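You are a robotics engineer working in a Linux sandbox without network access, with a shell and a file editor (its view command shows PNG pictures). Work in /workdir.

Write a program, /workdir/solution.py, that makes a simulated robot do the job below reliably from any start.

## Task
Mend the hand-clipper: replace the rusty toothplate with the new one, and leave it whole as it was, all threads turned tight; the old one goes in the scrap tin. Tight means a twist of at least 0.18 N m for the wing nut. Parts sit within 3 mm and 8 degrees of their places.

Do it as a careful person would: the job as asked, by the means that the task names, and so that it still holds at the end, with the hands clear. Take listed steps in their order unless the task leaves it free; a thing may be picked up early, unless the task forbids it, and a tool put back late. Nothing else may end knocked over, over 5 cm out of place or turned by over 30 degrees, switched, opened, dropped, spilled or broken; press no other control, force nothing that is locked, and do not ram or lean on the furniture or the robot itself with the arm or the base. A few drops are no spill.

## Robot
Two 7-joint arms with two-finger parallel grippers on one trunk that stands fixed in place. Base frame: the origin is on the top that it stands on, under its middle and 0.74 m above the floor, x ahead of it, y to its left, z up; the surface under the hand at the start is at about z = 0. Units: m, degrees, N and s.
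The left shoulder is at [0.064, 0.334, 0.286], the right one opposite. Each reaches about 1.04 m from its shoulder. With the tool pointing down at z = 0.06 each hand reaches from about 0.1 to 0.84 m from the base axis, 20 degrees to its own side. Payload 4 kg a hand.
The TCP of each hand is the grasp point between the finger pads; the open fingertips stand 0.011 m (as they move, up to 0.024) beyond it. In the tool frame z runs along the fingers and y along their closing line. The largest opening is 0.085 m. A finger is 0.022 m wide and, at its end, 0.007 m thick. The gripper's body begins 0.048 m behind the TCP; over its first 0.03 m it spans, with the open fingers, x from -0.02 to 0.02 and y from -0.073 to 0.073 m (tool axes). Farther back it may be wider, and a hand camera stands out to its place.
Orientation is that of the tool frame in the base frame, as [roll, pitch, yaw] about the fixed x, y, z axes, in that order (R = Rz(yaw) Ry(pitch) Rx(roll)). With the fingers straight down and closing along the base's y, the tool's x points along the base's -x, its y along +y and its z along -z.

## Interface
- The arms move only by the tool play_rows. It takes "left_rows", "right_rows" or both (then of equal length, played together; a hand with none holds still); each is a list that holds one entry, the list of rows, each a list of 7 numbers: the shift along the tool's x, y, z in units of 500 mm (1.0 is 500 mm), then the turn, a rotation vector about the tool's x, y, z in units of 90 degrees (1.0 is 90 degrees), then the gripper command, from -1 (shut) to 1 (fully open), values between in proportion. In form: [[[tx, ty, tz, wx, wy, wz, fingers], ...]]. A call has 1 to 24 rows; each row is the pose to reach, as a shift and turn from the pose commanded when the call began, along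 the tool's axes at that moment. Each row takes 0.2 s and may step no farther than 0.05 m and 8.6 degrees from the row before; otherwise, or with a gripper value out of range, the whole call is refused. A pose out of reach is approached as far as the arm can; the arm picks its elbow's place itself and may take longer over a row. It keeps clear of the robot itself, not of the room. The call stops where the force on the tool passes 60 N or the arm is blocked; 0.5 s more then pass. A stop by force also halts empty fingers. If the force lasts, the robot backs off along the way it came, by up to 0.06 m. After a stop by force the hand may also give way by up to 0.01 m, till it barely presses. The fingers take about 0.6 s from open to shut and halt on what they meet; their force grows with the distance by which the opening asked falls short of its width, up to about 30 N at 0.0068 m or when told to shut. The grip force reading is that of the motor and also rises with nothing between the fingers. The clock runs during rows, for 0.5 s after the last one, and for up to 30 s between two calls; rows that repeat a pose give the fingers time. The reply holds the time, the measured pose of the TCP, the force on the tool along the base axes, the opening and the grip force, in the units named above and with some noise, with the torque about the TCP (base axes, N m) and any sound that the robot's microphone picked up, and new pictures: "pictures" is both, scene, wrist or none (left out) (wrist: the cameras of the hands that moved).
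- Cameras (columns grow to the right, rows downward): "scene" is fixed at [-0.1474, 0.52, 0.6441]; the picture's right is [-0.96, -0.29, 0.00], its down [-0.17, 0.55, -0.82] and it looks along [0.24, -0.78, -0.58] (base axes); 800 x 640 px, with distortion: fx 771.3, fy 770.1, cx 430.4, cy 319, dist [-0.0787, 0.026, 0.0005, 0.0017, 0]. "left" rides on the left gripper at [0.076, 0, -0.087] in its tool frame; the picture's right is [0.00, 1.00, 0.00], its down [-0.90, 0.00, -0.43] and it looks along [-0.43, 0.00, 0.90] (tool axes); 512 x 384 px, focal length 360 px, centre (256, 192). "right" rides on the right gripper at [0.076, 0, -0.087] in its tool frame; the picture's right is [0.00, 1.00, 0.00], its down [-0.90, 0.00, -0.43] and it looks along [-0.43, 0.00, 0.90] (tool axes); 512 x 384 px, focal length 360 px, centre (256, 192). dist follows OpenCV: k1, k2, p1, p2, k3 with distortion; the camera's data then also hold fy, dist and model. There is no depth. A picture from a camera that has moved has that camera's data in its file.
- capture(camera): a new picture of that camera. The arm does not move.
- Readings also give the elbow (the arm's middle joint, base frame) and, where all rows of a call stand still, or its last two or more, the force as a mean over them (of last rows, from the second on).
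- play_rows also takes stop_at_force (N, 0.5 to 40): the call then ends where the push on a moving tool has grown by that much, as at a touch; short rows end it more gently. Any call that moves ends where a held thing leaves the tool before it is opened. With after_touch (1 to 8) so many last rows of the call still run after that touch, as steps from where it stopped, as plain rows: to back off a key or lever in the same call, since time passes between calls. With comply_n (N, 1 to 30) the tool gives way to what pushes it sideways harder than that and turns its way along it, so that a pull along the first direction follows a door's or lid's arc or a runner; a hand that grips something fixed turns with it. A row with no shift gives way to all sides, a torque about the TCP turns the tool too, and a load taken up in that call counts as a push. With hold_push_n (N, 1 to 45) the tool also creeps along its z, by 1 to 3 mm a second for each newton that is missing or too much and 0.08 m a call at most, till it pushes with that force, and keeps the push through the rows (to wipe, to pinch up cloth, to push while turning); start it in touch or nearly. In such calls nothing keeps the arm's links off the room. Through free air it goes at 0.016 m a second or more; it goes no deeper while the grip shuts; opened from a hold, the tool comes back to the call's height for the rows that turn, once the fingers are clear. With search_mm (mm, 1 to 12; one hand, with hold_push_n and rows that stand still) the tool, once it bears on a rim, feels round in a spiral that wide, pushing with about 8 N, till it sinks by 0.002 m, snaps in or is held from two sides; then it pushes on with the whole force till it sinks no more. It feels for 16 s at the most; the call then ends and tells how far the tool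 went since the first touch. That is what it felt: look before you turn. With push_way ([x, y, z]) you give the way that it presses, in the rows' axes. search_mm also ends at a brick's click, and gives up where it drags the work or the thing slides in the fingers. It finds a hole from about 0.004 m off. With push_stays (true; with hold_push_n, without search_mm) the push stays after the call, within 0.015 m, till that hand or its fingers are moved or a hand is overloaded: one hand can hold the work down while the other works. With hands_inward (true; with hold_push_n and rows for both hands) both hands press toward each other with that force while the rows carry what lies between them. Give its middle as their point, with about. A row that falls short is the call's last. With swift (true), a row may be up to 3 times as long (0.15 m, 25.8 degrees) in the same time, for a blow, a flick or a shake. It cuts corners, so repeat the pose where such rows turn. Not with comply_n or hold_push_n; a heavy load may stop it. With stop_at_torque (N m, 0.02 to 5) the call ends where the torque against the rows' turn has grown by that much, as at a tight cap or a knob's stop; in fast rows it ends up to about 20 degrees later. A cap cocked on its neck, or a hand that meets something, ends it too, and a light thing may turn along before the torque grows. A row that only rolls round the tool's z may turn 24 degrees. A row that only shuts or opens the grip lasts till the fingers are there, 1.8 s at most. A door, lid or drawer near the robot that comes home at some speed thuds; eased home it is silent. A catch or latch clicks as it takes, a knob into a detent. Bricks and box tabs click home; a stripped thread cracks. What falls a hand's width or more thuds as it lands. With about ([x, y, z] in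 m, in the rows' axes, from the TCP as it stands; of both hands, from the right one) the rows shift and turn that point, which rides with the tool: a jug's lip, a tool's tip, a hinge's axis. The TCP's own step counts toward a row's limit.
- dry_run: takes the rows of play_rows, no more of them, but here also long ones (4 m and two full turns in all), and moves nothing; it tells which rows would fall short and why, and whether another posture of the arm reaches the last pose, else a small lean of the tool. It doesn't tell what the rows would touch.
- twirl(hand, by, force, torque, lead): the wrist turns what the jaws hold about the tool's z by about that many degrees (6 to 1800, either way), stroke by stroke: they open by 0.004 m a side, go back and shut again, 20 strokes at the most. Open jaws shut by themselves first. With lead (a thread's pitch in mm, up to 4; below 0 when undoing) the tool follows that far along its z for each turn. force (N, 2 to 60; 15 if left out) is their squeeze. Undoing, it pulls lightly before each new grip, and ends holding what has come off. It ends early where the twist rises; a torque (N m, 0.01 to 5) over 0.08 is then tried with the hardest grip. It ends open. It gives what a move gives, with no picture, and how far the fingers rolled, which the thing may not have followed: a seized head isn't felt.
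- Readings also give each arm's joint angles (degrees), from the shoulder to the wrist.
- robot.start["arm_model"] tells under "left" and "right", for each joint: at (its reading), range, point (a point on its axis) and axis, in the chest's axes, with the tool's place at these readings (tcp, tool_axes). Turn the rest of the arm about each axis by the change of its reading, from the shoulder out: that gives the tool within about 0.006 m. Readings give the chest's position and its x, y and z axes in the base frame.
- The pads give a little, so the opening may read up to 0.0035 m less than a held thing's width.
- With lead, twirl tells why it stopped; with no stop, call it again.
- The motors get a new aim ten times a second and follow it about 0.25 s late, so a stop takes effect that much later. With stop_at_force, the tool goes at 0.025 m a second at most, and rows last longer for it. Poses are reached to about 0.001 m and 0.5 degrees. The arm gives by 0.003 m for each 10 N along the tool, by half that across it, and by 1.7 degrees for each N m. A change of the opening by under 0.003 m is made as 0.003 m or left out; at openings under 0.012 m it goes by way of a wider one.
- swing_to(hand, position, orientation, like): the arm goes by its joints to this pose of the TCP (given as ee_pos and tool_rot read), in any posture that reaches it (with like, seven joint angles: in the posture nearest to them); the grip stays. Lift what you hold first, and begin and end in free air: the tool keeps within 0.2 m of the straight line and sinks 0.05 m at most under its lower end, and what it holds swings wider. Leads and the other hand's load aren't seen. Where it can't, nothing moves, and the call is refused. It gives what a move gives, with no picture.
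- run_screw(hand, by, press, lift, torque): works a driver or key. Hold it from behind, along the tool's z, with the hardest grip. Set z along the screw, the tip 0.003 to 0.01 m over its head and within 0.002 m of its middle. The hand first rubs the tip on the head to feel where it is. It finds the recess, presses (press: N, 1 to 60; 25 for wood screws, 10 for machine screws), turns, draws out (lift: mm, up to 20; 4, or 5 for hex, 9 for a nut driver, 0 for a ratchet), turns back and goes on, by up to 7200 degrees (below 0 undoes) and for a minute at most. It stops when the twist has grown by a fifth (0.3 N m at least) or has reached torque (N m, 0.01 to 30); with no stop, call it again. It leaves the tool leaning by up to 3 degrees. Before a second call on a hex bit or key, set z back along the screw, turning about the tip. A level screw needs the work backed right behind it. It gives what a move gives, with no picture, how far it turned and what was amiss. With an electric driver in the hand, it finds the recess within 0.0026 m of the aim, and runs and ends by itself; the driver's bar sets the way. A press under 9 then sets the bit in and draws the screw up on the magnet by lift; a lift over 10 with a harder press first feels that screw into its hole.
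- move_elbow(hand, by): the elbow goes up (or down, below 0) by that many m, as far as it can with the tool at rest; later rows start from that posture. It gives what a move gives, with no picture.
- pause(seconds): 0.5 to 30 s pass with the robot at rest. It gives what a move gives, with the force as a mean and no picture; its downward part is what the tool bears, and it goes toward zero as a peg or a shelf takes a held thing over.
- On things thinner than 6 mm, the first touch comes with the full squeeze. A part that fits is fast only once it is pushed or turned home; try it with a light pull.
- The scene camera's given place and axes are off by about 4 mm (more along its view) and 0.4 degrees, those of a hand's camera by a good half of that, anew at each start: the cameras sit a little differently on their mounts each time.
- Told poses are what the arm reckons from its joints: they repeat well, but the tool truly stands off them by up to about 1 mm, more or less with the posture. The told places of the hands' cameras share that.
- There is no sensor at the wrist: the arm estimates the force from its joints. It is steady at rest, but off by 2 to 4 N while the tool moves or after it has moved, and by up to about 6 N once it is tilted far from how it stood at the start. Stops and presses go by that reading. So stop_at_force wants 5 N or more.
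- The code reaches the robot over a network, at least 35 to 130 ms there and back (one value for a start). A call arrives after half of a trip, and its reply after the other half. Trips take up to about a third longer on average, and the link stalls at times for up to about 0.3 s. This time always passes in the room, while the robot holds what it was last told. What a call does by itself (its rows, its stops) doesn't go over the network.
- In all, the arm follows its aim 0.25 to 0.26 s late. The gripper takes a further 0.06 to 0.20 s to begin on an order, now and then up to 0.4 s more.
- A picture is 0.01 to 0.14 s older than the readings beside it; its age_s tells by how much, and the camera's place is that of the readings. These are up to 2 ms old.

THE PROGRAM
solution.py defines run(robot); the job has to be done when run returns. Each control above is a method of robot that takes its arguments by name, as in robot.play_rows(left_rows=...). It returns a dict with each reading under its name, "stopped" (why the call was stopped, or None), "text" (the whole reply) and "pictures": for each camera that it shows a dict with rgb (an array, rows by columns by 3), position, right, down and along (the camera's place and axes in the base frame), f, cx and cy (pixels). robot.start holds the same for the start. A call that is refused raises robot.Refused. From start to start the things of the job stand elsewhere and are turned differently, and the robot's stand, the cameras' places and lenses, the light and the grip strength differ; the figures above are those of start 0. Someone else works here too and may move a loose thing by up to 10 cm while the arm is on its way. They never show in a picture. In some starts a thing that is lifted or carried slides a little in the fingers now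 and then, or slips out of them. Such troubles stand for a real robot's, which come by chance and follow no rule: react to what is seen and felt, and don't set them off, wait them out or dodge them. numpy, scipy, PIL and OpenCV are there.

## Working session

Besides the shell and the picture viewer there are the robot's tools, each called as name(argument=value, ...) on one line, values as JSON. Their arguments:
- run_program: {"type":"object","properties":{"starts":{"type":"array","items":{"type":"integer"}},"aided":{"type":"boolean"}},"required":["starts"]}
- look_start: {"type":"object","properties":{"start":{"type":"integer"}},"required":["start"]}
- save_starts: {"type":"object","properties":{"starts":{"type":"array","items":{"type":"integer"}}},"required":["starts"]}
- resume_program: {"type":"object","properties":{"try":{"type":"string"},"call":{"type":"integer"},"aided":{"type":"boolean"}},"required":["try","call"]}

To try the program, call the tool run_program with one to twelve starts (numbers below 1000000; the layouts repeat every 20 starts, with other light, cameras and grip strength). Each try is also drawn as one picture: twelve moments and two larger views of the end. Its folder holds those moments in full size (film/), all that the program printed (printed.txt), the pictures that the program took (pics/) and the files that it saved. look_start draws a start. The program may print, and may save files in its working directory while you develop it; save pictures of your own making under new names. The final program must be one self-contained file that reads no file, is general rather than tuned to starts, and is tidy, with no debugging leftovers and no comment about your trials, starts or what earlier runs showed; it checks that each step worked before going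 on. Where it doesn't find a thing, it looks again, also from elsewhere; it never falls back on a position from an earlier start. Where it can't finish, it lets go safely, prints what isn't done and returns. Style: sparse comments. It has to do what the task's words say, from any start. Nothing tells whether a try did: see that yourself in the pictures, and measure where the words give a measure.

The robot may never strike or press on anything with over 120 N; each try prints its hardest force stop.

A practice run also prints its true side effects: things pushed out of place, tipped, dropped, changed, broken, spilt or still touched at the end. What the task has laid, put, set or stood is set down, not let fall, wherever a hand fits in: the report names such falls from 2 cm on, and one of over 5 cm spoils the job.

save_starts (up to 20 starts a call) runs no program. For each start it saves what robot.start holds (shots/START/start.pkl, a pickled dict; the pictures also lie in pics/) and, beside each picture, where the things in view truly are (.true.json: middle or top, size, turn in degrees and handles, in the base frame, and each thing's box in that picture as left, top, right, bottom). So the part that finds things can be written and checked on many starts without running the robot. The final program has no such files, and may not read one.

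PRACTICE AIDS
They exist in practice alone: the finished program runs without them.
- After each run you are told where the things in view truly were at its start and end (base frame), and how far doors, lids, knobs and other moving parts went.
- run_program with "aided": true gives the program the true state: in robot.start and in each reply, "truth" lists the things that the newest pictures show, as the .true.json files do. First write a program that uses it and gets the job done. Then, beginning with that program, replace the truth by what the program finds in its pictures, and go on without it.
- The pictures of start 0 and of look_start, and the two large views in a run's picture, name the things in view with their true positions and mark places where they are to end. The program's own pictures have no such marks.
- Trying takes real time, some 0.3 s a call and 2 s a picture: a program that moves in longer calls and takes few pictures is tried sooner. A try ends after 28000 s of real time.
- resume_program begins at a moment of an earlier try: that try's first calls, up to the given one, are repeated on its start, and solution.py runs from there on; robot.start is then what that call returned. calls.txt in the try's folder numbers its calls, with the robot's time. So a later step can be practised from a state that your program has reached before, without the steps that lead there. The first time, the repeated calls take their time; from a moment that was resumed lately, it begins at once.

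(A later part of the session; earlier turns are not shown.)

```bash
cd /workdir; cat src/f3_find.py src/f4_hand.py
```

```text
LEVEL, FREE = (3, 3, 0, 0, 0, 5), (3, 3, 3, 6, 6, 6)


class Finder(Mover):
    """Finds the things in the hand camera's pictures."""
    surveyed = False

    def screens(self, part):
        """The other things that may hide some of this one."""
        return [(s, T) for s, T in self.things(part) if norm(apply(T, s.middle) - part.middle) < s.radius + part.shape.radius + 40]

    def showing(self, part, picture):
        """The spring's outline shows best by its colour."""
        return picture.painted(self.bench.blue(picture)) if part is self.spring else picture

    def miss(self, part, why):
        part.lost = True
        raise Trouble(f'the {part.name} {why}')

    def find_tin(self, pictures):
        fits = []
        for picture in pictures:
            mask = ndimage.binary_fill_holes(self.bench.red(picture) | self.bench.rusty(picture))
            mask = cv2.erode(mask.astype(np.uint8), np.ones((21, 21), np.uint8)) > 0
            fits += [fit(TIN, T, [picture], (8, 8, 0, 0, 0, 8), others=[(p.shape, p.place) for p in self.cargo()]) + (score,)
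                     for score, T in sweep(TIN, np.eye(4), picture, mask, 2, 180)]
        T, score, _ = max(fits, key=lambda f: f[1] + f[2], default=(None, 0, 0))
        if score > 0.3:
            self.tin = T
            self.bench.explain(TIN.solids, T)
        return score > 0.3

    def find_clipper(self, pictures):
        for picture in pictures:
            for _, T in sweep(CLIPPER, np.eye(4), picture, self.bench.odd(picture, 31, 8), 2):
                T, score = fit(CLIPPER, T, [picture], (8, 8, 0, 0, 0, 8))
                if score > 0.5:
                    self.block = T
                    self.bench.explain(BLOCK.solids, T)
                    return True
        return False

    def survey(self):
        arm, idle = self.arm, self.idle
        idle.move(raised(idle.aim, max(340 - idle.aim[2, 3], 0)))
        now = bearing(idle.aim[:3, 3] - SHOULDERS['right'])
        for way in (now, -80):
            idle.move(tool_pose(SHOULDERS['right'] + turn(UP * way) @ (300, 0, 114), heading(idle.aim) + way - now))
        idle.raise_elbow()
        pictures = self.tour()
        self.bench = Bench(pictures)
        if not (self.find_clipper(pictures[::-1]) and self.find_tin(pictures)):
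            raise Trouble('the clipper or the tin is not to be seen')
        for part in self.parts[:-1]:
            part.set(self.block)
        close = [self.view(apply(self.block, (0, -15, 40)), 215, yaw_of(self.block) + yaw) for yaw in (90, 0, 180, 255)]
        arm.mount, self.block = calibrate(BLOCK, self.block, close + pictures, (COVER, HANDLE, LEVER, PLATE, WASHER, NUT))
        for part in self.parts[:-1]:
            part.set(self.block)
            part.fitted = True
        self.spring.set(self.block, self.lever)
        for picture in close:
            self.bench.carve(picture)
        self.find_tin(pictures)
        self.new.lost = not self.search(self.new, pictures)
        self.surveyed = True

    def strange(self, part, picture):
        """Pixels of low things other than the known ones."""
        if part is self.spring:
            return self.bench.blue(picture) & self.bench.odd(picture, 8)
        mask = self.bench.odd(picture, 8, 2) & (self.bench.at(self.bench.widen(self.bench.heights, 15), picture.spots(8)) < 130)
        for shape, T in self.things(*self.kin(part)):
            mask &= ~picture.cover(shape.solids, T, 0)
        return mask

    def kin(self, part):
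        return [part] + [p for p in self.parts if p.carrier is part]

    def search(self, part, pictures):
        """Looks all over these pictures for a part that stands on the table."""
        shape = part.shape
        fits = [fit(shape, T, [p], LEVEL) for p in pictures for _, T in sweep(shape, lying(shape, np.eye(4)), p, self.strange(part, p), 5)]
        fits = sorted([f for f in fits if f[1] > 0.45], key=lambda f: -f[1])[:8]
        fits = [fit(shape, T, pictures, LEVEL, others=self.things(part)) for T, _ in fits]
        T, score = max(fits, key=lambda f: f[1], default=(None, 0))
        if score > 0.3:
            part.set(T)
            self.bench.explain(shape.solids, T)
        return score > 0.3

    def spot(self, part, picture):
        """Looks for a part round its last known place."""
        guesses, slack, picture = [part.place], LEVEL, self.showing(part, picture)
        if not (part.fitted or part.astray):
            mask = picture.cover([part.shape.middle + box(-7, 7, -7, 7, -1, 1)], part.place, 0)
            guesses += [T for _, T in sweep(part.shape, part.place, picture, mask, 6, 360 // len(part.turns))]
        elif part.fitted and part is self.nut:
            guesses, slack = [self.block @ flat(0, 0, z, yaw) for z in (0, 2.5, 5, 7.5) for yaw in range(0, 180, 15)], (0.1, 0.1, 2, 0, 0, 8)
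        T, score = max((fit(part.shape, T, [picture], slack, others=self.screens(part)) for T in guesses), key=lambda f: f[1])
        seen = score > (0.25 if part.astray or part is self.spring else 0.4)
        if seen:
            part.set(T, part.carrier)
        return seen

    def blobs(self, part, pictures, last):
        """Where these pictures show something strange, the nearest to the last place first."""
        found = []
        for picture in pictures:
            mask = self.strange(part, picture) & ~picture.cover(ROBOT, np.eye(4), 0)
            mask = cv2.erode(mask.astype(np.uint8), np.ones((3, 3) if part is self.spring else (9, 9), np.uint8))
            _, _, stats, middles = cv2.connectedComponentsWithStats(mask)
            for area, pixel in zip(stats[1:, cv2.CC_STAT_AREA], middles[1:]):
                spot = picture.ground(pixel, 8)
                if 50 < area * picture.scale(spot) ** 2 < 5000 and norm(spot - picture.eye) < 700 and all(norm(spot - s) > 30 for s in found):
                    found.append(spot)
        return sorted(found, key=lambda s: norm(s - last))

    def leads(self, part):
        """Places worth a close look, and how far round each to look."""
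        last, reach = self.block[:3, 3] if part.place is None else part.middle, 15 + part.shape.radius
        last = np.array([*last[:2], min(last[2], 20)])
        for spot in self.blobs(part, [self.view(last, 360)], last)[:1]:
            yield spot, reach
        yield last, 130
        for spot in self.blobs(part, self.tour(), last)[:5]:
            yield spot, reach
        yield apply(self.block, (0, -45, 30)), 130
        yield self.tin[:3, 3], 80

    def plausible(self, part, T, picture):
        """Whether the part could lie there, and is of the right colour."""
        inner = apply(T, part.shape.inner)
        buried = inner[:, 2] < -1
        for shape, S in self.things(*self.kin(part)):
            buried |= shape.depth(apply(inv(S), inner)) > 0.5
        rust = (self.bench.rusty(picture) & picture.cover(part.shape.solids, T, 0)).sum() * picture.scale(inner.mean(0)) ** 2
        return buried.mean() < 0.12 and (part.shape is not PLATE or (rust > 130) == (part is self.old))

    def discern(self, part, target, reach, pictures):
        """The pose near the target, however the part leans and whatever it lies on, that best fits these pictures, and its score."""
        shape, others, shown = part.shape, self.things(*self.kin(part)), [self.showing(part, p) for p in pictures]
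        under = self.bench.tops([apply(T, s) for other, T in others for s in other.solids])
        odd = self.bench.blue(pictures[0]) if part is self.spring else self.bench.odd(pictures[0], 8, 6)
        masks = {}
        for z in (0, 32, 58):
            spots = pictures[0].spots(z + 6)
            borne = self.bench.at(under, spots) < 25 if z == 0 else self.bench.at(self.bench.widen(under, 9), spots) > z - 12
            masks[z] = odd & borne & (norm((spots - target)[..., :2], axis=2) < reach)
        best = None, 0.0
        for attitude in part.attitudes():
            guesses = [T for z, mask in masks.items() for _, T in sweep(shape, lying(shape, attitude, z), shown[0], mask, 4, stride=3)]
            for T in guesses:
                T, score = fit(shape, T, shown[:1], FREE)
                if score > 0.3:
                    T, score = fit(shape, triangulate(shape, T, shown), shown, FREE, others=others)
                    if score > best[1] and self.plausible(part, T, pictures[0]):
                        best = T, score
            if best[1] > 0.55:
                break
        return best

    def recover(self, part):
        """Finds a part that has been moved or has fallen, and how it lies."""
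        for target, reach in self.leads(part):
            yaw = heading(self.arm.aim)
            way = -np.sign(self.arm.joints[6]) or 1
            pictures = [self.view(target, 225, yaw - way * swing) for swing in (0, 65, 130)]
            T, score = self.discern(part, target, reach, pictures)
            if score > 0.4:
                break
        else:
            raise Trouble(f'the {part.name} is not to be seen')
        shape = part.shape
        T = min((T @ part.turned(0, roll) for roll in part.rolls), key=tilt_of)
        low = apply(T, shape.corners)[:, 2].min()
        standing = tilt_of(T) < 8 and low < 2.5
        if standing:
            T = centred(shape, lying(shape, flat(0, 0, 0, yaw_of(T))), apply(T, shape.middle))
        part.set(lying(shape, T) if low < 1.5 else T)
        self.bench.explain(shape.solids, part.place)
        part.fitted = part.sits(self.lever.place if part is self.spring else self.block, 10 if part is self.nut else 2)
        part.lost, part.faulty, part.astray = False, False, not (standing or part.fitted)
        if part is self.spring and part.fitted:
            part.set(self.lever.place, self.lever)
        if part is self.lever and not self.sprung(pictures[-1]):
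            self.spring.lost = True

    def sprung(self, picture):
        """Whether the spring, if it is thought to ride in the lever, is seen there."""
        spring = self.spring
        if spring.carrier is self.lever:
            there = self.spot(spring, picture) and spring.sits(self.lever.place)
            spring.set(self.lever.place, self.lever if there else None)
            spring.fitted = there
            return there
        return True


class Handler(Finder):
    """Picks the parts up and lays them down."""
    straight, shunned = False, ()

    def effort(self, T, pinch, tight, wide):
        return self.hardship(T, tight, hand_points(pinch.opening)) + self.hardship(T, wide, BODY, 8)

    def choose_grip(self, part):
        loose = self.kin(part) + [p for p in self.parts if p.fitted and part.fitted]
        things = [t for t in self.things(*loose) if not (part.fitted and t[0] is BLOCK)]
        tight, wide = self.bench.relief(things, 3), self.bench.relief(things, 12)
        options = []
        for cost, pinch, grip in part.grips():
            T = part.place @ grip
            slant, slope = norm(lean(T)), abs(90 - angle(T[:3, 1], UP))
            if slant < 58:
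                cost += self.effort(T, pinch, tight, wide) + abs(wrap(heading(T) - heading(self.arm.aim))) / 40
                options.append((cost + max(slant - 42, 0) + 2 * max(slope - 15, 0), pinch, grip))
        best = 900, None, None
        for cost, pinch, grip in sorted(options, key=lambda o: o[0]):
            if cost < best[0]:
                best = min(best, (cost + part.astray * tilt_of(part.righted(grip, pinch)), pinch, grip), key=lambda o: o[0])
        if best[1] is None:
            raise Trouble(f'the {part.name} lies where the fingers do not get at it')
        part.pinch = best[1]
        return part.place @ best[2]

    def approach(self, part, T):
        opening, up = part.pinch.opening, unit(UP - T[:3, 1] * T[2, 1])
        if abs(wrap(heading(T) - heading(self.arm.aim))) > 10 or norm(lean(T) - lean(self.arm.aim)) > 10:
            self.hover(T, 45, (opening,))
        for height, within in ((22, 0.6), (0, 0.4)):
            if self.arm.move(pose(up * height) @ T, opening, pace=5, stop_at_force=8):
                self.go(raised(self.arm.aim, 30))
                raise Trouble(f'the fingers met something beside the {part.name}')
            self.arm.settle(pose(up * height) @ T, within=within)

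    def shut(self, part):
        if self.arm.opening:
            self.arm.grip(0)
        if abs(self.arm.width - part.pinch.width + 0.7) > 3:
            self.let_go(part)
            raise Trouble(f'the {part.name} was not between the fingers')

    def let_go(self, part):
        self.arm.grip(part.pinch.opening)
        part.set(part.place)
        self.go(raised(self.arm.aim, 30))

    def reach_for(self, part, choose):
        """Comes over the part and looks, till it lies where it was thought to."""
        for _ in range(3):
            T, before = choose(part), part.middle
            self.hover(T, 45, (85, 60, part.pinch.opening))
            if not self.spot(part, self.arm.picture()):
                break
            if norm((part.middle - before)[:2]) < 8:
                return choose(part)
        self.miss(part, 'is not where it was')

    def pick(self, part):
        arm = self.arm
        T = self.reach_for(part, self.choose_grip)
        self.approach(part, T)
        self.shut(part)
        picture, others = self.showing(part, arm.picture()), self.screens(part)
        tip, across = apply(part.place, part.pinch.tip), arm.tool[:3, 1]
        shift = across * ((arm.tool[:3, 3] - tip) @ across)
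        squeezed, frame = pose(shift) @ about(tip, align(T[:3, 1], across)) @ part.place, flat(*(tip + shift), heading(arm.tool))
        part.set(max((fit(part.shape, S, [picture], (0, 2, 0, 0, 0, 4), frame, others) for S in (squeezed, part.place)), key=lambda f: f[1])[0], arm)
        part.held = imprint(part.shape, part.place, picture, others)
        lift = part.entry + 4 if part.fitted else max(part.entry + 4, 12) if part.astray else 12
        self.straight = part.pinch is part.usual and norm(lean(T)) < 1 and not part.astray
        part.fitted = part.faulty = part.astray = part.slid = False
        if arm.move(raised(arm.aim, lift), pace=5, stop_at_force=15):
            raise Trouble(f'the {part.name} is stuck')

    def regard(self, part, picture):
        """Sees whether the part has slid in the fingers."""
        if self.arm.width < part.pinch.width - 5:
            raise Slipped(f'the {part.name} is no longer held')
        frame, others = self.arm.tool @ flat(0, 0, finger_reach(part.pinch.width) - 5), self.screens(part)
        pictures, slack = [self.showing(part, picture)], (0.5, 0.1, 2, 0.5, 2, 0.3)
        _, still = fit(part.held, part.place, pictures, (0.05,) * 6, frame, others, (1, 0.8))
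        T, slid = max((fit(part.held, raised(part.place, -drop), pictures, slack, frame, others) for drop in (-2, 0, 2, 4, 6, 8)), key=lambda f: f[1])
        if slid > min(still + 0.15, 1.7 * still + 0.01):
            part.set(T, self.arm)
            part.slid = True

    def holding(self, part, goal):
        """The tool pose that brings the held part to goal."""
        return goal @ inv(part.offset)

    def parking(self, part):
        """A bare spot nearby, from which the part is easy to take again."""
        things, here, level = self.things(*self.cargo()), part.middle, part.righted(inv(part.offset), part.pinch)
        upright = tilt_of(level) < 1
        clear, wide, tight = (self.bench.relief(things, margin) for margin in (33 if upright else 70, 12, 3))
        spots = self.bench.centres[::4, ::4][clear[::4, ::4] == 0]
        spots = spots[(spots[:, 0] > (90 if upright else 220)) & (norm(spots - self.block[:3, 3], axis=1) < 480)]
        hurdles = self.bench.at(clear, here + np.linspace(0, 1, 16)[:, None, None] * (spots - here)).max(0)
        options = [(norm(spot - here) + 2 * max(hurdle - 80, 0) + abs(swing) / 2, spot, swing)
                   for spot, hurdle in zip(spots, hurdles) if all(norm(spot - s) > 60 for s in self.shunned) for swing in range(-180, 180, 30)]
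        for _, spot, swing in sorted(options, key=lambda o: o[0]):
            goal = centred(part.shape, flat(0, 0, 0, heading(self.arm.aim) + swing) @ level, spot)
            corners = apply(goal, part.shape.corners)
            if self.bench.at(clear, corners).max() > 0 or corners[:, 0].min() < 90:
                continue
            if self.hardship(self.holding(part, goal), wide, hand_points(part.pinch.opening), -2) > 0:
                continue
            grips = [goal @ part.usual.grip(yaw) for yaw in part.usual.yaws]
            if not upright or any(self.effort(T, part.usual, tight, wide) + self.hardship(raised(T, 45), wide, hand_points(85), 8) == 0 for T in grips):
                return goal
        raise Trouble('there is no free spot on the table')

    def set_down(self, part, goal):
        """Lowers the part till it is borne, and lets go."""
        self.travel(raised(self.holding(part, goal), 30))
        self.regard(part, self.arm.picture())
        T = self.holding(part, goal)
        touched = self.arm.move(raised(T, 8), pace=5, stop_at_force=7) or self.arm.move(raised(T, -7), pace=2, stop_at_force=5)
        if touched != 'touch' or self.arm.tool[2, 3] > T[2, 3] + 7:
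            self.go(raised(self.arm.aim, 20))
            self.shunned += (apply(goal, part.shape.middle),)
            raise Trouble(f'the {part.name} did not come down as it should')
        self.let_go(part)
        part.set(goal)

    def park(self, part):
        """A part that is laid down askew falls toward upright, and is then looked for."""
        goal = self.parking(part)
        self.set_down(part, goal)
        part.lost = tilt_of(goal) > 1 or not self.spot(part, self.arm.picture())
```

```bash
cd /workdir; cat src/g_job.py
```

```text
PITCH, TWIST = 1.0, 0.55
SHIFTS = ((0, 0), (0, -1.1), (-1.1, 0), (0, 1.1), (1.1, 0), (1.3, -1.3), (-1.3, -1.3), (-1.3, 1.3), (1.3, 1.3))


def rolled(T, by, lead, pace):
    shares = np.linspace(0, 1, int(np.ceil(abs(by) / pace)) + 1)[1:]
    return between(T, raised(T, lead * by / 360), by, shares)


class Job(Handler):
    tight = scrapped = inspected = False

    def window(self):
        """The lower end of the half turn of the wrist that is freest over the stud."""
        relief, body = self.bench.relief([], 12), hand_points(self.nut.usual.opening)
        grips = {yaw: self.block @ self.nut.usual.grip(yaw) for yaw in range(-90, 300, 15)}
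        rolls = {yaw: posture(grips[90])[1] + 90 - yaw for yaw in grips}
        costs = {yaw: self.hardship(T, relief, body, 8) + max(abs(rolls[yaw]) - 120, 0) / 4 + 99 * (abs(rolls[yaw]) > 170) for yaw, T in grips.items()}
        return yaw_of(self.block) + min(range(-90, 120, 15), key=lambda low: sum(costs[low + a] for a in range(0, 181, 15)) + abs(low) / 50)

    def roll(self, by, lead=0.0, pace=15, **options):
        return self.arm.play(rolled(self.arm.aim, by, lead, pace), **options)

    def comes_off(self):
        """A light pull on the nut."""
        arm = self.arm
        T = raised(arm.aim, max(arm.tool[2, 3] - arm.aim[2, 3], 0))
        arm.move(raised(T, 4), hold=1)
        free = arm.tool[2, 3] > T[2, 3] + 2.3
        if not free:
            arm.move(T)
        return free

    def regrip(self, by):
        back = [self.arm.aim] + rolled(self.arm.aim, by, 0, 22.5)
        if self.arm.play(back + back[-1:] * 2, [self.nut.usual.opening] * (len(back) + 1) + [0]):
            raise Trouble('the fingers do not get round the wing nut')
        self.shut(self.nut)

    def grasp_nut(self, low):
        """Takes the nut on the stud with the wrist in the half turn from low."""
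        nut = self.nut
        nut.pinch = nut.usual
        self.reach_for(nut, lambda _: self.block @ nut.usual.grip(low + 90 - yaw_of(self.block)))
        grip = nut.usual.grip(next(yaw for yaw in nut.usual.yaws if (yaw_of(nut.place) + yaw - low + 10) % 360 < 180))
        self.approach(nut, nut.place @ grip)
        self.shut(nut)
        return grip

    def unscrew(self):
        nut, arm, low = self.nut, self.arm, self.window()
        grip = self.grasp_nut(low)
        self.tight = False
        for _ in range(26):
            self.roll(90 - wrap(heading(arm.aim) - low - 90), PITCH)
            if arm.aim[2, 3] > grip[2, 3] + 3 and self.comes_off():
                nut.set(arm.tool @ inv(grip), arm)
                nut.held, nut.fitted, nut.faulty = imprint(NUT, nut.place, arm.picture(), ()), False, False
                return self.go(raised(arm.aim, 10))
            self.regrip(-180)
        raise Trouble('the wing nut does not come off')

    def start_nut(self):
        nut, arm, low = self.nut, self.arm, self.window()
        for _ in self.entries(nut, [low + 180 - heading(self.holding(nut, self.block))]):
            arm.move(raised(arm.aim, -1.5))
            self.roll(-180, PITCH, 12)
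            if not self.comes_off():
                self.let_go(nut)
                nut.fitted = True
                return
            self.go(raised(arm.aim, 3))
            self.roll(180)
        raise Trouble('the wing nut does not catch the thread')

    def tighten(self):
        """Half turns till the wrist feels the twist rise, then small steps, with the twist measured at rest."""
        nut, arm, low = self.nut, self.arm, self.window()
        lowest = self.grasp_nut(low)[2, 3] - 0.5
        slack, steps = arm.twist(), 0
        for _ in range(70):
            room = 90 + wrap(heading(arm.aim) - low - 90)
            if room < 12:
                self.regrip(180)
            elif not steps:
                steps = 12 * bool(self.roll(-room, PITCH * (arm.aim[2, 3] > lowest), stop_at_torque=0.45))
            else:
                self.roll(-12)
                steps, twist = steps - 1, arm.twist()
                slack = min(slack, twist - 0.1) if steps == 11 else slack
                if twist - slack > TWIST or arm.width > nut.usual.width + 2.5 and twist - slack > TWIST / 2:
                    self.tight = True
                    self.roll(1.5)
                    return self.let_go(nut)
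        raise Trouble('the wing nut does not get tight')

    def look_at_tin(self):
        for distance in (260, 420):
            picture = self.view(self.tin[:3, 3], distance)
            if self.find_tin([picture]):
                return picture
        self.find_tin(self.tour())
        raise Trouble('the tin is not where it was')

    def scrap(self):
        part = self.old
        for _ in range(3):
            before = self.tin
            self.hover(self.holding(part, self.in_tin(part)), 90)
            if not self.find_tin([self.arm.picture()]):
                self.look_at_tin()
            if norm(self.tin[:3, 3] - before[:3, 3]) < 10:
                break
        self.set_down(part, self.in_tin(part))
        self.check_tin()

    def check_tin(self):
        picture = self.look_at_tin()
        rust = self.bench.rusty(picture) & picture.cover(TIN.solids[:1], raised(self.tin, 4), 0)
        self.scrapped = rust.sum() * picture.scale(self.tin[:3, 3]) ** 2 > 220
        if not self.scrapped:
            self.miss(self.old, 'is not in the tin')
        self.old.set(centred(PLATE, self.old.place, picture.ground(np.median(np.argwhere(rust), 0)[::-1], 8)))

    def in_tin(self, part):
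        relief, body = self.bench.relief(self.things(*self.cargo()), 6), hand_points(part.pinch.opening)
        options = []
        for swing in range(-180, 180, 20):
            for tilt in (0, -12, 12, -22, 22, -32, 32):
                T = centred(part.shape, lying(part.shape, tool_pose((0, 0, 0), heading(self.arm.aim) + swing, tilt) @ part.offset, 4), self.tin[:3, 3])
                options.append((2 * self.hardship(self.holding(part, T), relief, body, -3) + min(tilt_of(T), 40) + abs(tilt) / 9 + abs(swing) / 30, T))
        return min(options, key=lambda o: o[0])[1]

    def sight(self, part):
        picture = self.arm.picture()
        others = self.things()[2:]
        self.block = fit(BLOCK, self.block, [picture], (1, 1, 0, 0, 0, 0.3), self.block, others, (3, 2, 1.5, 1, 0.8))[0]
        self.regard(part, picture)

    def entries(self, part, turns):
        """Lowers the hole of the held part onto the stud or the pins, each time a little elsewhere; gives its turn on the block."""
        arm = self.arm
        relief, body = self.bench.relief([], 12), hand_points(part.pinch.width)

        def tool(dz, yaw, shift=(0, 0)):
            return self.holding(part, self.block @ flat(*shift, part.entry + dz) @ part.turned(yaw))
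        yaw = min(turns, key=lambda t: self.hardship(tool(-part.entry, t), relief, body, 8) + abs(wrap(heading(tool(0, t)) - heading(arm.aim))) / 40)
        self.travel(tool(14, yaw))
        self.sight(part)
        for shift in SHIFTS:
            self.go(tool(3, yaw, shift), hold=1)
            self.sight(part)
            self.go(tool(3, yaw, shift))
            arm.settle(tool(3, yaw, shift), apply(part.offset, (0, 0, STUD_TOP - part.entry)), 0.25)
            arm.move(tool(-14 if part is self.nut else -min(part.entry, 7), yaw, shift), pace=1.5, stop_at_force=11 if part in (self.cover, self.washer) else 5)
            if part is self.nut or arm.tool[2, 3] < tool(-3.5, yaw)[2, 3]:
                yield yaw
            self.go(raised(arm.aim, 5))

    def press(self, T, shift):
        """Shifts the held part, and lowers it till it is borne. Returns how far over T the tool then stands."""
        arm, goal = self.arm, pose(self.block[:3, :3] @ (*shift, 0)) @ T
        if any(shift):
            arm.move(raised(goal, arm.tool[2, 3] - goal[2, 3]), hold=1)
        arm.move(raised(goal, -2), pace=1.5, stop_at_force=5)
        return arm.tool[2, 3] - T[2, 3]

    def put_on(self, part):
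        arm = self.arm
        yaw = next(self.entries(part, part.turns), None)
        if yaw is None:
            raise Trouble(f'the {part.name} does not go on')
        seat = self.block @ part.turned(yaw)
        T = raised(arm.aim, self.holding(part, seat)[2, 3] - arm.aim[2, 3])
        if arm.aim[2, 3] > T[2, 3] + 4:
            arm.move(raised(T, 3), pace=4, stop_at_force=8)
        for shift in SHIFTS[:5]:
            if (high := self.press(T, shift)) < 0.9:
                break
        if part.bias or any(shift):
            high = self.press(T, (0, part.bias))
        if high > (2 if part.slid or part.failures > 1 else 1.1):
            part.failures += 1
            if part.failures > 1 and part is not self.new:
                self.stack()[-1 if part.failures == 2 else 0].faulty = True
            raise Trouble(f'the {part.name} does not go home')
        self.let_go(part)
        part.set(seat)
        part.fitted = True
        arm.move(raised(arm.aim, 20), 85)
        picture = arm.picture()
        if not self.spot(part, picture):
            self.miss(part, 'is not seen in its place')
        part.faulty = not part.sits(self.block)
        if part is self.spring and not part.faulty:
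            part.set(self.lever.place, self.lever)
        if part is self.lever and not part.faulty and not self.sprung(picture):
            self.miss(self.spring, 'is not in its place')

    def find(self, part):
        """A rusty plate that has fallen into the tin is set down anew once, and else left there."""
        self.recover(part)
        if part is self.nut:
            self.tight = False
        if part is self.old and (np.abs(apply(inv(self.tin), part.middle)) < (50, 38, 22)).all():
            part.failures += 1
            self.scrapped, part.astray = part.failures > 1, part.failures < 2

    def inspect(self):
        if self.old.failures < 2:
            self.check_tin()
        if not any(self.spot(self.nut, self.view(self.nut.middle, 215, yaw_of(self.block) + yaw)) for yaw in (90, 270)):
            self.miss(self.nut, 'is not seen in its place')
        self.nut.faulty = self.nut.place[2, 3] > 3
        self.inspected = not self.nut.faulty

    def order(self):
        return [p for p in (self.new, self.handle, self.lever, self.spring, self.cover, self.washer, self.nut) if p.carrier is not self.lever]

    def stack(self):
        return [p for p in [self.old] + self.order() if p.fitted]

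    def next_step(self):
        """What is to be done now, as its name, a method and the method's arguments."""
        if not self.surveyed:
            return 'find the things', self.survey
        for part in self.parts:
            if part.lost:
                return f'find the {part.name}', self.find, part
        order, stack = self.order(), self.stack()
        held = next((p for p in self.parts if p.carrier is self.arm), None)
        stray = max((p for p in self.parts if p.astray), key=lambda p: p.middle[2], default=None)
        sound = stack == order[:len(stack)] and not any(p.faulty for p in stack)
        wanted = stray or (None if not sound else self.old if not self.scrapped else order[len(stack)] if stack != order else None)
        if held is self.old:
            return 'put the rusty toothplate in the tin', self.scrap
        if held and held is wanted and self.straight:
            return (f'put on the {held.name}', self.start_nut) if held is self.nut else (f'put on the {held.name}', self.put_on, held)
        if held:
            return f'lay the {held.name} aside', self.park, held
        if wanted:
            return f'pick up the {wanted.name}', self.pick, wanted
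        if not sound:
            return ('unscrew the wing nut', self.unscrew) if stack[-1] is self.nut else (f'take off the {stack[-1].name}', self.pick, stack[-1])
        if not self.tight:
            return 'tighten the wing nut', self.tighten
        if not self.inspected:
            return 'look the work over', self.inspect
        return None

    def mend(self, trouble):
        """Gets the hand into free air again."""
        self.straight = False
        for part in self.parts:
            if part.astray or part.carrier is self.arm and isinstance(trouble, Slipped):
                part.set(part.place)
                part.lost, part.fitted = True, False
        if not self.cargo():
            self.arm.grip(max(self.arm.opening, min(self.arm.width + 12, 85)))
        self.arm.move(raised(self.arm.aim, np.clip(135 - self.arm.aim[2, 3], 0, 60)), pace=5, stop_at_force=20)

    def attempt(self, name, step, *arguments):
        try:
            self.limber()
            step(*arguments)
            return True
        except (Trouble, self.arm.robot.Refused) as trouble:
            print(f'{name}: {trouble}')
            self.mend(trouble)
            return False

    def work(self):
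        steps = troubles = 0
        while (step := self.next_step()) and steps < 150 and troubles < 25:
            steps, troubles = steps + 1, troubles + (not self.attempt(*step))
        for part in self.parts:
            if part.carrier is self.arm and not self.attempt(f'lay the {part.name} aside', self.park, part):
                self.arm.move(raised(self.arm.aim, -200), pace=4, stop_at_force=6)
                self.arm.grip(part.pinch.opening)
        self.arm.move(raised(self.arm.aim, max(200 - self.arm.aim[2, 3], 0)))
        print(f'Not done: {step[0]}, and what follows it.' if step else 'The clipper is mended.')


def run(robot):
    Job(robot).work()
```

```bash
cd /workdir; cat dev/build.sh; echo ------; cat dev/hook*.py; echo ------; cat dev/drops.py; echo -----; cat /tmp/x.py; echo -----; cat dev/lib.py; echo ----; cat /tmp/ed.py; echo ---; cat dev/lg.sh; ls dev; ls runs | tail -20; ls runs/024_start23 | head -100
```

```text
#!/bin/bash
# build.sh [state.sv|-] [extra.py] ; env STOP=k
cd /workdir; cat src/*.py dev/hook.py dev/hook2.py > solution.py
if [ -n "$1" ] && [ "$1" != "-" ]; then python - "$1" >> solution.py <<'P'
import sys, base64, zlib, pickle
b = open(sys.argv[1], 'rb').read(); print('RESUME =', repr(base64.b64encode(zlib.compress(b)))); print('resume at call', pickle.loads(b)['call'], file=sys.stderr)
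P
fi
[ -n "$2" ] && cat "$2" >> solution.py
[ -n "$STOP" ] && echo "STOP = $STOP" >> solution.py
python -m py_compile solution.py
------


import pickle as _pickle, sys as _sys
np.set_printoptions(precision=2, suppress=True, linewidth=200)
_count = [0]; _last = [None]
_picture = Arm.picture
def _logged(self):
    real, got = self.robot, {}
    class Tap:
        def capture(_, **k):
            got.update(real.capture(**k)); return got
    self.robot = Tap(); p = _picture(self); self.robot = real; _count[0] += 1; _last[0] = got.get('truth')
    who = _sys._getframe(1).f_code.co_name + '-' + _sys._getframe(2).f_code.co_name
    p.name = f'{_count[0]:03d}_{who}'
    d = dict(got['pictures'][self.side]); d['rgb'] = cv2.imencode('.png', d['rgb'])[1]
    _pickle.dump(dict(pic=d, tool=self.tool, width=self.width, mount=self.mount, truth=got.get('truth'), t=self.reply['t'], state=_state()), open(p.name.replace('<', '').replace('>', '') + '.pk', 'wb'))
    return p
_state = lambda: None
Arm.picture = _logged
_play = Arm.play
def _played(self, poses, openings=None, **o):
    try: r = _play(self, poses, openings, **o)
    except Slipped:
        print('   SLIP at', self.tool[:3, 3], 't', self.reply['t']); raise
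    if r in ('short', 'blocked'): print('   ', r, self.tool[:3, 3], 't', self.reply['t'], [l[:170] for l in self.reply['text'].split('\n') if 'reach' in l or 'stopped' in l][:1])
    return r
Arm.play = _played


import time as _time, traceback as _tb
_job = [None]
def _state():
    j = _job[0]
    if j is None: return None
    return dict(block=j.block, tin=j.tin, parts={p.name: (p.place, 'arm' if p.carrier is j.arm else p.carrier and p.carrier.name, p.fitted) for p in j.parts},
                flags={p.name: (p.faulty, p.lost) for p in j.parts}, more={p.name: dict(astray=p.astray, slid=p.slid, failures=p.failures) for p in j.parts}, pinch={p.name: ([p.usual] + p.others).index(p.pinch) for p in j.parts}, straight=j.straight, tight=j.tight, scrapped=j.scrapped)
def _p(T): return 'None' if T is None else '(%.1f %.1f %.1f y%.1f t%.1f)' % (*T[:3, 3], yaw_of(T), angle(T[:3, 2], UP))
_log = open('log.txt', 'w')
def _say(*a): print(*a, file=_log, flush=True)
_fit = fit; _fits = []
def fit(shape, T, pictures, *a, **k):
    R = _fit(shape, T, pictures, *a, **k); _fits.append(R); del _fits[:-40]
    if _sys._getframe(1).f_code.co_name == 'sight': _say('      block', '%.2f' % R[1], (R[0] - T)[:2, 3], '%.2f' % (yaw_of(R[0]) - yaw_of(T)))
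    return R
_regard = Job.regard
def _regard1(self, part, picture):
    T = part.place; del _fits[:]; r = _regard(self, part, picture); best = max(_fits[1:], key=lambda f: f[1]); D = inv(self.arm.tool)
    tip = apply(inv(T), apply(self.arm.tool, (0, 0, 20)))
    tr = [t for t in (_last[0] or []) if t['name'].endswith(part.name)]
    _say('      regard #%d' % _count[0], part.name, 'still %.2f slid %.2f' % (_fits[0][1], best[1]), 'd', apply(D @ best[0], tip) - (0, 0, 20), rotvec(D @ best[0] @ inv(T) @ self.arm.tool), 'SLID' if not np.allclose(T, part.place) else '',
         *(['true-est', np.round(np.array(tr[0]['centre']) * 1000 - part.middle, 1), 'tilt', tr[0]['tilt']] if tr else []))
    return r
Job.regard = _regard1
def _trace(cls, name):
    real = getattr(cls, name)
    def f(self, *a, **k):
        del _fits[:]; r = real(self, *a, **k)
        part = a[0] if a and isinstance(a[0], Part) else None
        if name == 'choose_grip' and norm(lean(r)) < 1: return r
        _say('   t%.0f' % self.arm.reply['t'], name, '#%d' % _count[0], part.name + ' ' + _p(part.place) if part else '', 'w%.1f' % self.arm.width, _p(r) if isinstance(r, np.ndarray) else '%.2f' % r if isinstance(r, float) else r, 'dz %.2f' % (self.arm.tool[2, 3] - self.arm.aim[2, 3]) if name == 'comes_off' else '', 'score %.2f' % max(f[1] for f in _fits) if name in ('spot', 'pick') and _fits else '', *(['fitted', part.fitted, 'astray', part.astray] if name == 'recover' else ['pinch', part.pinch.width, 'lean', lean(r)] if name == 'choose_grip' else []))
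        return r
    setattr(cls, name, f)
for _n in 'spot search pick parking set_down recover comes_off check_tin find_tin press choose_grip'.split(): _trace(Job, _n)
_discern = Job.discern
def _discern1(self, part, target, reach, pictures):
    t0 = _time.process_time(); T, score = _discern(self, part, target, reach, pictures)
    tr = [t for t in (_last[0] or []) if t['name'].endswith(part.name)]
    _say('      discern #%d' % _count[0], part.name, target, reach, 'score %.2f' % score, 'cpu %.0f' % (_time.process_time() - t0), *([] if T is None else [apply(T, part.shape.middle), 'yaw %.0f tilt %.0f' % (yaw_of(T), tilt_of(T))]), *[(t['centre'], t['yaw'], t['tilt'], t['foot_top_z']) for t in tr])
    _pickle.dump(dict(name=part.name, target=target, reach=reach, count=_count[0], state=_state(), T=T, score=score), open('discern%03d.dc' % _count[0], 'wb'))
    return T, score
Job.discern = _discern1
_played0 = Arm.play
def _played1(self, poses, openings=None, **o):
    r = _played0(self, poses, openings, **o)
    if r or (o and o.get('stop_at_force') not in (15, 7)  and _sys._getframe(2).f_code.co_name != 'approach'): _say('      play', o, r, 'at', self.tool[:3, 3], 'goal', poses[-1][:3, 3], 'F', self.force, 'tq', self.torque, 'q7', self.joints[6], [l[:100] for l in self.reply['text'].split('\n') if 'sound' in l or 'heard' in l])
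    return r
Arm.play = _played1
_calls = [0]
class _Counted:
    def __init__(self, robot):
        self.r = robot; self.start = robot.start if 'left_ee_pos' in robot.start and not RESUME else dict(robot.pause(seconds=0.5), pictures={s: dict(position=[0, 0, 0], right=[1, 0, 0], down=[0, 1, 0], along=[0, 0, 1]) for s in ('left', 'right')})
    def __getattr__(self, n):
        v = getattr(self.r, n)
        if n in ('start', 'Refused'): return v
        def f(*a, **k):
            _calls[0] += 1; return v(*a, **k)
        return f
def _save(job, k):
    s = dict(_state(), free=np.packbits(job.bench.free), known=job.bench.known, wood=job.bench.wood, mount=job.arm.mount, lens=job.arm.lens, aim=job.arm.aim, opening=job.arm.opening, call=_calls[0], step=k, count=_count[0])
    _pickle.dump(s, open(f'state{k:02d}.sv', 'wb'))
def _load(job, s):
    job.block, job.tin, job.arm.mount = s['block'], s['tin'], s['mount']
    b = job.bench = Bench.__new__(Bench); b.wood, b.known = s['wood'], s['known']; b.free = np.unpackbits(s['free']).reshape(30, *b.SIZE) > 0; b.level()
    b.centres = np.dstack([*np.indices(b.SIZE) * b.CELL + b.CORNER[:, None, None], np.zeros(b.SIZE)])
    by = {p.name: p for p in job.parts}; by['arm'] = job.arm
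    for p in job.parts:
        place, c, p.fitted = s['parts'][p.name]
        if place is not None: p.set(place, by.get(c))
    for p in job.parts:
        p.faulty, p.lost = s['flags'][p.name]
        if 'more' in s: p.__dict__.update(s['more'][p.name]); p.pinch = ([p.usual] + p.others)[s['pinch'][p.name]]
    job.straight, job.tight, job.scrapped, job.surveyed, job.arm.lens = s['straight'], s['tight'], s['scrapped'], True, s['lens']
    job.arm.aim, job.arm.opening = s['aim'], s['opening']; _calls[0] = s['call'] + 1; _count[0] = s['count']
RESUME = None
_k = [0]; _t0 = [0]
class _Stop(Exception): pass
_next = Job.next_step
def _next1(job):
    if job.surveyed: _save(job, _k[0])
    if _k[0] == 1: _say('   block', _p(job.block), 'mount', job.arm.mount[:3, 3], rotvec(job.arm.mount))
    if _k[0] == globals().get('STOP'): raise _Stop()
    s = _next(job); _say(_k[0], s and s[0], '| call', _calls[0], 't %.0f' % job.arm.reply['t'], 'cpu %.0f' % _time.process_time()); _k[0] += 1
    return s
Job.next_step = _next1
_mend = Job.mend; _troubles = [0]
def _mend1(job, trouble):
    _say('   TROUBLE', repr(trouble), 'call', _calls[0], 'at', _p(job.arm.tool), (_tb.format_tb(trouble.__traceback__) or [''])[-1].split('\n')[0][-30:])
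    held = job.cargo(); _mend(job, trouble); _troubles[0] += 1
    if isinstance(trouble, Slipped):
        job.arm.picture()
        _say('   truth', [(t['name'], t.get('centre'), t['yaw'], t.get('tilt'), t.get('foot_top_z')) for t in _last[0] or [] if any(t['name'].endswith(p.name) for p in held)])
    if _troubles[0] >= globals().get('MAXT', 3): raise _Stop()
Job.mend = _mend1
_askew = Arm.askew
def _askew1(self):
    r = _askew(self); _, roll, elbow, _ = posture(self.tool); d = norm(self.elbow - elbow), wrap(self.joints[6] - roll)
    if r or d[0] > 60 or abs(d[1]) > 25: _say('      askew', r, 'elbow off %.0f roll off %.0f' % d, self.joints, _p(self.tool))
    return r
Arm.askew = _askew1
_twist = Arm.twist
def _twist1(self):
    r = _twist(self); _say('      twist %.2f' % r, 'h %.0f' % heading(self.tool), 'z %.1f' % self.tool[2, 3], 'w %.1f' % self.width); return r
Arm.twist = _twist1
def run(robot):
    job = _job[0] = Job(_Counted(robot))
    if RESUME:
        import base64, zlib
        s = _pickle.loads(zlib.decompress(base64.b64decode(RESUME))); _load(job, s); _k[0] = s['step']
    try:
        job.work(); print('steps', _k[0])
    except _Stop:
        print('stopped at', _k[0])
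        if 'extra' in globals(): extra(job)
    except Exception as e:
        _say(_tb.format_exc()); print('CRASH', _k[0], repr(e), 'call', _calls[0])
------

MAXT = 99
def _settle(job, limit=12):
    for _ in range(limit):
        held = [p for p in job.parts if p.carrier is job.arm]
        if not (held or any(p.lost or p.astray for p in job.parts)): return True
        step = job.next_step()
        if held and not any(p.lost for p in job.parts) and held[0] is not job.old: step = ('lay aside', job.park, held[0])
        job.attempt(*step)
    return False
def _drop(job, name, xy, z, tilt=0, swing=0, roll=0):
    part = getattr(job, name); _say('=== DROP', name, xy, z, tilt, swing, roll)
    if not job.attempt('pick', job.pick, part): return
    goal = centred(part.shape, lying(part.shape, flat(0, 0, 0, yaw_of(job.block) + swing + (0 if name in ('lever', 'handle', 'cover', 'new', 'old') else 0)) @ pose(R=turn([tilt, roll, 0])), z), apply(job.block, (*xy, 0)))
    T = job.holding(part, goal)
    job.travel(raised(T, 30)); job.arm.move(T, pace=5, stop_at_force=6); job.arm.grip(part.pinch.opening + 15)
    job.mend(Slipped('test'))
    _say('=== RESULT', name, _settle(job))
def extra(job):
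    global STOP
    STOP = None
    for d in DROPS:
        try: _drop(job, *d)
        except Trouble as e: _say('=== FAILED', repr(e)); _settle(job)
        except Exception as e: _say(_tb.format_exc()); print('CRASH', repr(e)); return
-----

MAXT = 99
def _settle(job, limit=12):
    for _ in range(limit):
        held = [p for p in job.parts if p.carrier is job.arm]
        if not (held or any(p.lost or p.astray for p in job.parts)): return True
        step = job.next_step()
        if held and not any(p.lost for p in job.parts) and held[0] is not job.old: step = ('lay aside', job.park, held[0])
        job.attempt(*step)
    return False
def _drop(job, name, xy, z, tilt=0, swing=0, roll=0):
    part = getattr(job, name); _say('=== DROP', name, xy, z, tilt, swing, roll)
    if not job.attempt('pick', job.pick, part): return
    goal = centred(part.shape, lying(part.shape, flat(0, 0, 0, yaw_of(job.block) + swing + (0 if name in ('lever', 'handle', 'cover', 'new', 'old') else 0)) @ pose(R=turn([tilt, roll, 0])), z), apply(job.block, (*xy, 0)))
    T = job.holding(part, goal)
    job.travel(raised(T, 30)); job.arm.move(T, pace=5, stop_at_force=6); job.arm.grip(part.pinch.opening + 15)
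    job.mend(Slipped('test'))
    _say('=== RESULT', name, _settle(job))
def extra(job):
    global STOP
    STOP = None
    for d in DROPS:
        try: _drop(job, *d)
        except Trouble as e: _say('=== FAILED', repr(e)); _settle(job)
        except Exception as e: _say(_tb.format_exc()); print('CRASH', repr(e)); return
DROPS = [('cover', (10, -12), 84), ('nut', (53, -40), 75), ('washer', (24, -20), 60), ('new', (-54, -45), 70), ('lever', (45, -70), 70, 0, 20), ('handle', (-8, -50), 86, 0, 10)]
-----
import pickle, glob, sys, re, time
for f in sorted(glob.glob('/workdir/src/*.py')):
    exec(compile(open(f).read(), f, 'exec'))
CAL = {s: np.load(f'/workdir/dev/cal{s}.npy') for s in (5, 16)}
def mount_of(s): return pose(CAL[s][:3] * 1000, turn(np.degrees(CAL[s][3:])))
def old(name):
    f = glob.glob('/workdir/runs/' + name.replace('/', '*/') + '.pkl')[0]
    d = pickle.load(open(f, 'rb'))
    p = Picture(d['pic'], pose(d['p'] * 1000, d['R']), d['w'] * 1000)
    s = int(re.search(r'start(\d+)', f).group(1))
    if s in CAL: p.place(mount_of(s))
    p.name = name
    return p
def draw(pic, items, scale=3, crop=None, hand=False):
    im = cv2.resize(pic.rgb[..., ::-1], None, fx=scale, fy=scale, interpolation=cv2.INTER_CUBIC)
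    allp = []
    for k, (shape, T) in enumerate(items):
        idx, X, u, n = pic.edges(shape, T, [o for j, o in enumerate(items) if j != k])
        allp.append(u)
        for q in (u + 0.5) * scale - 0.5: cv2.circle(im, (int(round(q[0] * 16)), int(round(q[1] * 16))), 14, [(0, 0, 255), (0, 255, 0), (255, 0, 255)][k % 3], -1, cv2.LINE_AA, 4)
    if hand:
        h = hand_shape(pic.width); i = h.outline(apply(inv(pic.tool), pic.eye))
        for q in (pic.project(apply(pic.tool, h.points[i])) + 0.5) * scale: cv2.circle(im, (int(np.clip(q[0], -9, 9999)), int(np.clip(q[1], -9, 9999))), 2, (0, 255, 255), -1)
    if crop:
        u = np.vstack(allp[:1]); c = (u.min(0) + u.max(0)) / 2 if len(u) else pic.size / 2
        c = np.clip(c, np.array(crop) / 2, pic.size - np.array(crop) / 2)
        x0, y0 = ((c - np.array(crop) / 2) * scale).astype(int)
        im = im[y0:y0 + int(crop[1] * scale), x0:x0 + int(crop[0] * scale)].copy()
    cv2.putText(im, getattr(pic, 'name', ''), (3, 12), 0, 0.45, (0, 255, 255), 1)
    return im
def sheet(ims, cols, out='/tmp/m1.png'):
    h = max(i.shape[0] for i in ims); w = max(i.shape[1] for i in ims)
    M = np.zeros((-(-len(ims) // cols) * h, cols * w, 3), np.uint8)
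    for k, im in enumerate(ims): M[k // cols * h:k // cols * h + im.shape[0], k % cols * w:k % cols * w + im.shape[1]] = im
    cv2.imwrite(out, M)
np.set_printoptions(precision=2, suppress=True, linewidth=200)
def pk(f):
    if not f.startswith('/'): f = sorted(glob.glob('/workdir/runs/' + f.replace('/', '*/') + '*.pk'))[0]
    d = pickle.load(open(f, 'rb')); d['pic']['rgb'] = cv2.imdecode(d['pic']['rgb'], 1)
    p = Picture(d['pic'], d['tool'], d['width']); p.place(d['mount']); p.name = '/'.join(f.split('/')[-2:])[:-3]; p.d = d
    return p
def pks(run, pat=''):
    return [pk(f) for f in sorted(glob.glob(f'/workdir/runs/{run}*/*{pat}*.pk'))]
def small(p, s=0.6):
    im = cv2.resize(p.rgb[..., ::-1], None, fx=s, fy=s, interpolation=cv2.INTER_AREA); cv2.putText(im, p.name[:44], (3, 12), 0, 0.4, (0, 255, 255), 1); return im
def run_pics(r): return [pk(f) for f in sorted(glob.glob(f'/workdir/runs/{r}/*.pk'))]
def truth(P):
    out = {}
    for p in P:
        t = p.d['truth']
        for x in (t['things'] if isinstance(t, dict) else t or []): out[x['name']] = x
    return out
NAMES={'wing nut':NUT,'washer':WASHER,'head cover':COVER,'finger lever':LEVER,'thumb handle':HANDLE,'new toothplate':PLATE,'rusty toothplate':PLATE,'spring':SPRING}
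def compare(P):
    for p in P:
        st=p.d['state']; tr=truth([p])
        for n,(T,c,f) in st['parts'].items():
            t=tr.get(n.replace('washer','brass washer'))
            if t and T is not None and c=='arm':
                X=apply(T,NAMES[n].corners); print(p.name[-22:],n,'est',apply(T,NAMES[n].middle).round(1),round(yaw_of(T),1),'true',np.array(t['centre'])*1000,t['yaw'],'tilt',t['tilt'],'z',np.array(t['foot_top_z'])*1000,X[:,2].min().round(1))
class FakeRobot:
    class Refused(Exception): pass
def load(run, k):
    s = pickle.load(open(f'/workdir/runs/{run}/state{k:02d}.sv', 'rb'))
    r = FakeRobot(); r.start = dict(pictures={x: dict(position=[0, 0, 0], right=[1, 0, 0], down=[0, 1, 0], along=[0, 0, 1]) for x in ('left', 'right')})
    for x in ('left', 'right'):
        r.start.update({f'{x}_ee_pos': s['aim'][:3, 3] / 1000, f'{x}_tool_rot': Rotation.from_matrix(s['aim'][:3, :3]).as_euler('xyz', degrees=True), f'{x}_gripper_width': s['opening'] / 1000,
                        f'{x}_joint angles': [0] * 6 + [posture(s['aim'])[1]], f'{x}_contact_force': [0] * 3, f'{x}_elbow': [0] * 3, f'{x}_ft_torque': [0] * 3})
    job = Job(r); src = open('/workdir/dev/hook2.py').read(); i = src.index('def _load'); g = dict(globals(), _calls=[0], _count=[0]); exec(src[i:src.index('RESUME = None')], g); g['_load'](job, s)
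    job.path = []
    def play(poses, openings=None, **o):
        job.path += poses; job.arm.aim = job.arm.tool = poses[-1]
        if openings: job.arm.opening = job.arm.width = openings[-1]
    job.arm.play = play
    return job
def mapview(job, paths=(), s=3):
    h = job.bench.relief(job.things(), 0); im = cv2.applyColorMap(np.clip(h * 255 / 300, 0, 255).astype(np.uint8), cv2.COLORMAP_JET); im[h == 0] = 255
    im = cv2.resize(im, None, fx=s, fy=s, interpolation=cv2.INTER_NEAREST)
    for pts in paths:
        for q in (pts[:, :2] - job.bench.CORNER) / 3 * s: cv2.circle(im, (int(q[1]), int(q[0])), 1, (0, 0, 0), -1)
    return im[::-1, ::-1].copy()
def leaflet_pts(t):
    c = np.array(t['centre']) * 1000; T = flat(c[0], c[1], 0, t['yaw'])
    return T, np.array([(x, -96 + s * 152, s * 265) for x in np.linspace(-208, 208, 100) for s in np.linspace(0, 1, 40)])
def bench_of(r):
    P = [pk(f) for f in sorted(glob.glob(f'/workdir/runs/{r}/*.pk'))[:13]]
    st = P[-1].d['state']
    b = Bench(P[:7]); b.explain(BLOCK.solids, st['block']); b.explain(TIN.solids, st['tin'])
    for p in P[7:11]: b.carve(p)
    b.explain(PLATE.solids, st['parts']['new toothplate'][0])
    return b, st, P
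----
def sub(f, a, b, n=1):
    s = open(f).read(); assert s.count(a) >= 1, (f, a[:60]); assert n != 1 or s.count(a) == 1, (f, a[:60], s.count(a))
    open(f, 'w').write(s.replace(a, b))
def cut(f, a, b, new):
    s = open(f).read(); assert s.count(a) == 1, (f, a, s.count(a)); i = s.index(a); j = s.index(b, i + 1) if b else len(s)
    open(f, 'w').write(s[:i] + new + s[j:])
A, B, C, D, E_, F1, F2, F3, F4, G = ['/workdir/src/' + x for x in ('a_geometry.py', 'b_vision.py', 'c_models.py', 'd_arm.py', 'e_bench.py', 'f1_parts.py', 'f2_move.py', 'f3_find.py', 'f4_hand.py', 'g_job.py')]
---
#!/bin/bash
# lg.sh run [from step] [to step]
awk -v a=${2:-0} -v b=${3:-999} '/^[0-9]/{s=$1} s>=a && s<=b' /workdir/runs/$1/log.txt | grep -v "comes_off.*False" | cut -c1-${W:-180}
base0.py
build.sh
cal.py
cal16.npy
cal5.npy
cal5.py
conv.py
drops.py
dry.py
e1.py
e2.py
e3.py
e4.py
e5.py
e6.py
e7.py
e8.py
e9.py
geo.py
hook.py
hook2.py
kin0.py
lg.sh
lib.py
models_p.py
mont.py
mv0.py
og.py
refine.py
t1.py
t2.py
x1.py
x2.py
012_start19
012_start2
012_start34
012_start9
013_start5
014_start5
015_start5
016_start5
017_start5
018_start5
019_start16
020_start20
021_start22
021_start23
021_start29
021_start30
021_start39
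022_start23
023_start23
024_start23
037_reach_for-pick.pk
038_pick-f.pk
039__mend1-_drop.pk
040_view-leads.pk
041_view-recover.pk
042_view-recover.pk
043_view-recover.pk
044_reach_for-pick.pk
045_pick-f.pk
046_set_down-f.pk
047_view-leads.pk
048_view-recover.pk
049_view-recover.pk
050_view-recover.pk
051_reach_for-pick.pk
052_pick-f.pk
053_set_down-f.pk
054_view-leads.pk
055_view-recover.pk
056_view-recover.pk
057_view-recover.pk
058_reach_for-pick.pk
059_pick-f.pk
060_set_down-f.pk
061_park-attempt.pk
062_reach_for-pick.pk
063_pick-f.pk
064__mend1-_drop.pk
065_view-leads.pk
066_view-recover.pk
067_view-recover.pk
068_view-recover.pk
069_reach_for-pick.pk
070_pick-f.pk
071_set_down-f.pk
072_park-attempt.pk
073_reach_for-pick.pk
074_pick-f.pk
075__mend1-_drop.pk
076_view-leads.pk
077_view-recover.pk
078_view-recover.pk
079_view-recover.pk
080_reach_for-pick.pk
081_pick-f.pk
082_set_down-f.pk
083_park-attempt.pk
084_reach_for-pick.pk
085_pick-f.pk
086__mend1-_drop.pk
087_view-leads.pk
088_view-recover.pk
089_view-recover.pk
090_view-recover.pk
091_reach_for-pick.pk
092_pick-f.pk
093_set_down-f.pk
094_view-leads.pk
095_view-recover.pk
096_view-recover.pk
097_view-recover.pk
098_reach_for-pick.pk
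099_pick-f.pk
100__mend1-_drop.pk
101_view-leads.pk
102_view-recover.pk
103_view-recover.pk
104_view-recover.pk
105_view-leads.pk
106_view-recover.pk
107_view-recover.pk
108_view-recover.pk
109_view-recover.pk
110_view-recover.pk
111_view-recover.pk
112_tour-leads.pk
113_tour-leads.pk
114_tour-leads.pk
115_tour-leads.pk
116_tour-leads.pk
117_tour-leads.pk
118_tour-leads.pk
119_view-recover.pk
120_view-recover.pk
121_view-recover.pk
122_view-recover.pk
123_view-recover.pk
124_view-recover.pk
125_view-recover.pk
126_view-recover.pk
127_view-recover.pk
128_view-leads.pk
129_view-recover.pk
130_view-recover.pk
131_view-recover.pk
132_view-leads.pk
133_view-recover.pk
134_view-recover.pk
135_view-recover.pk
136_reach_for-pick.pk
```

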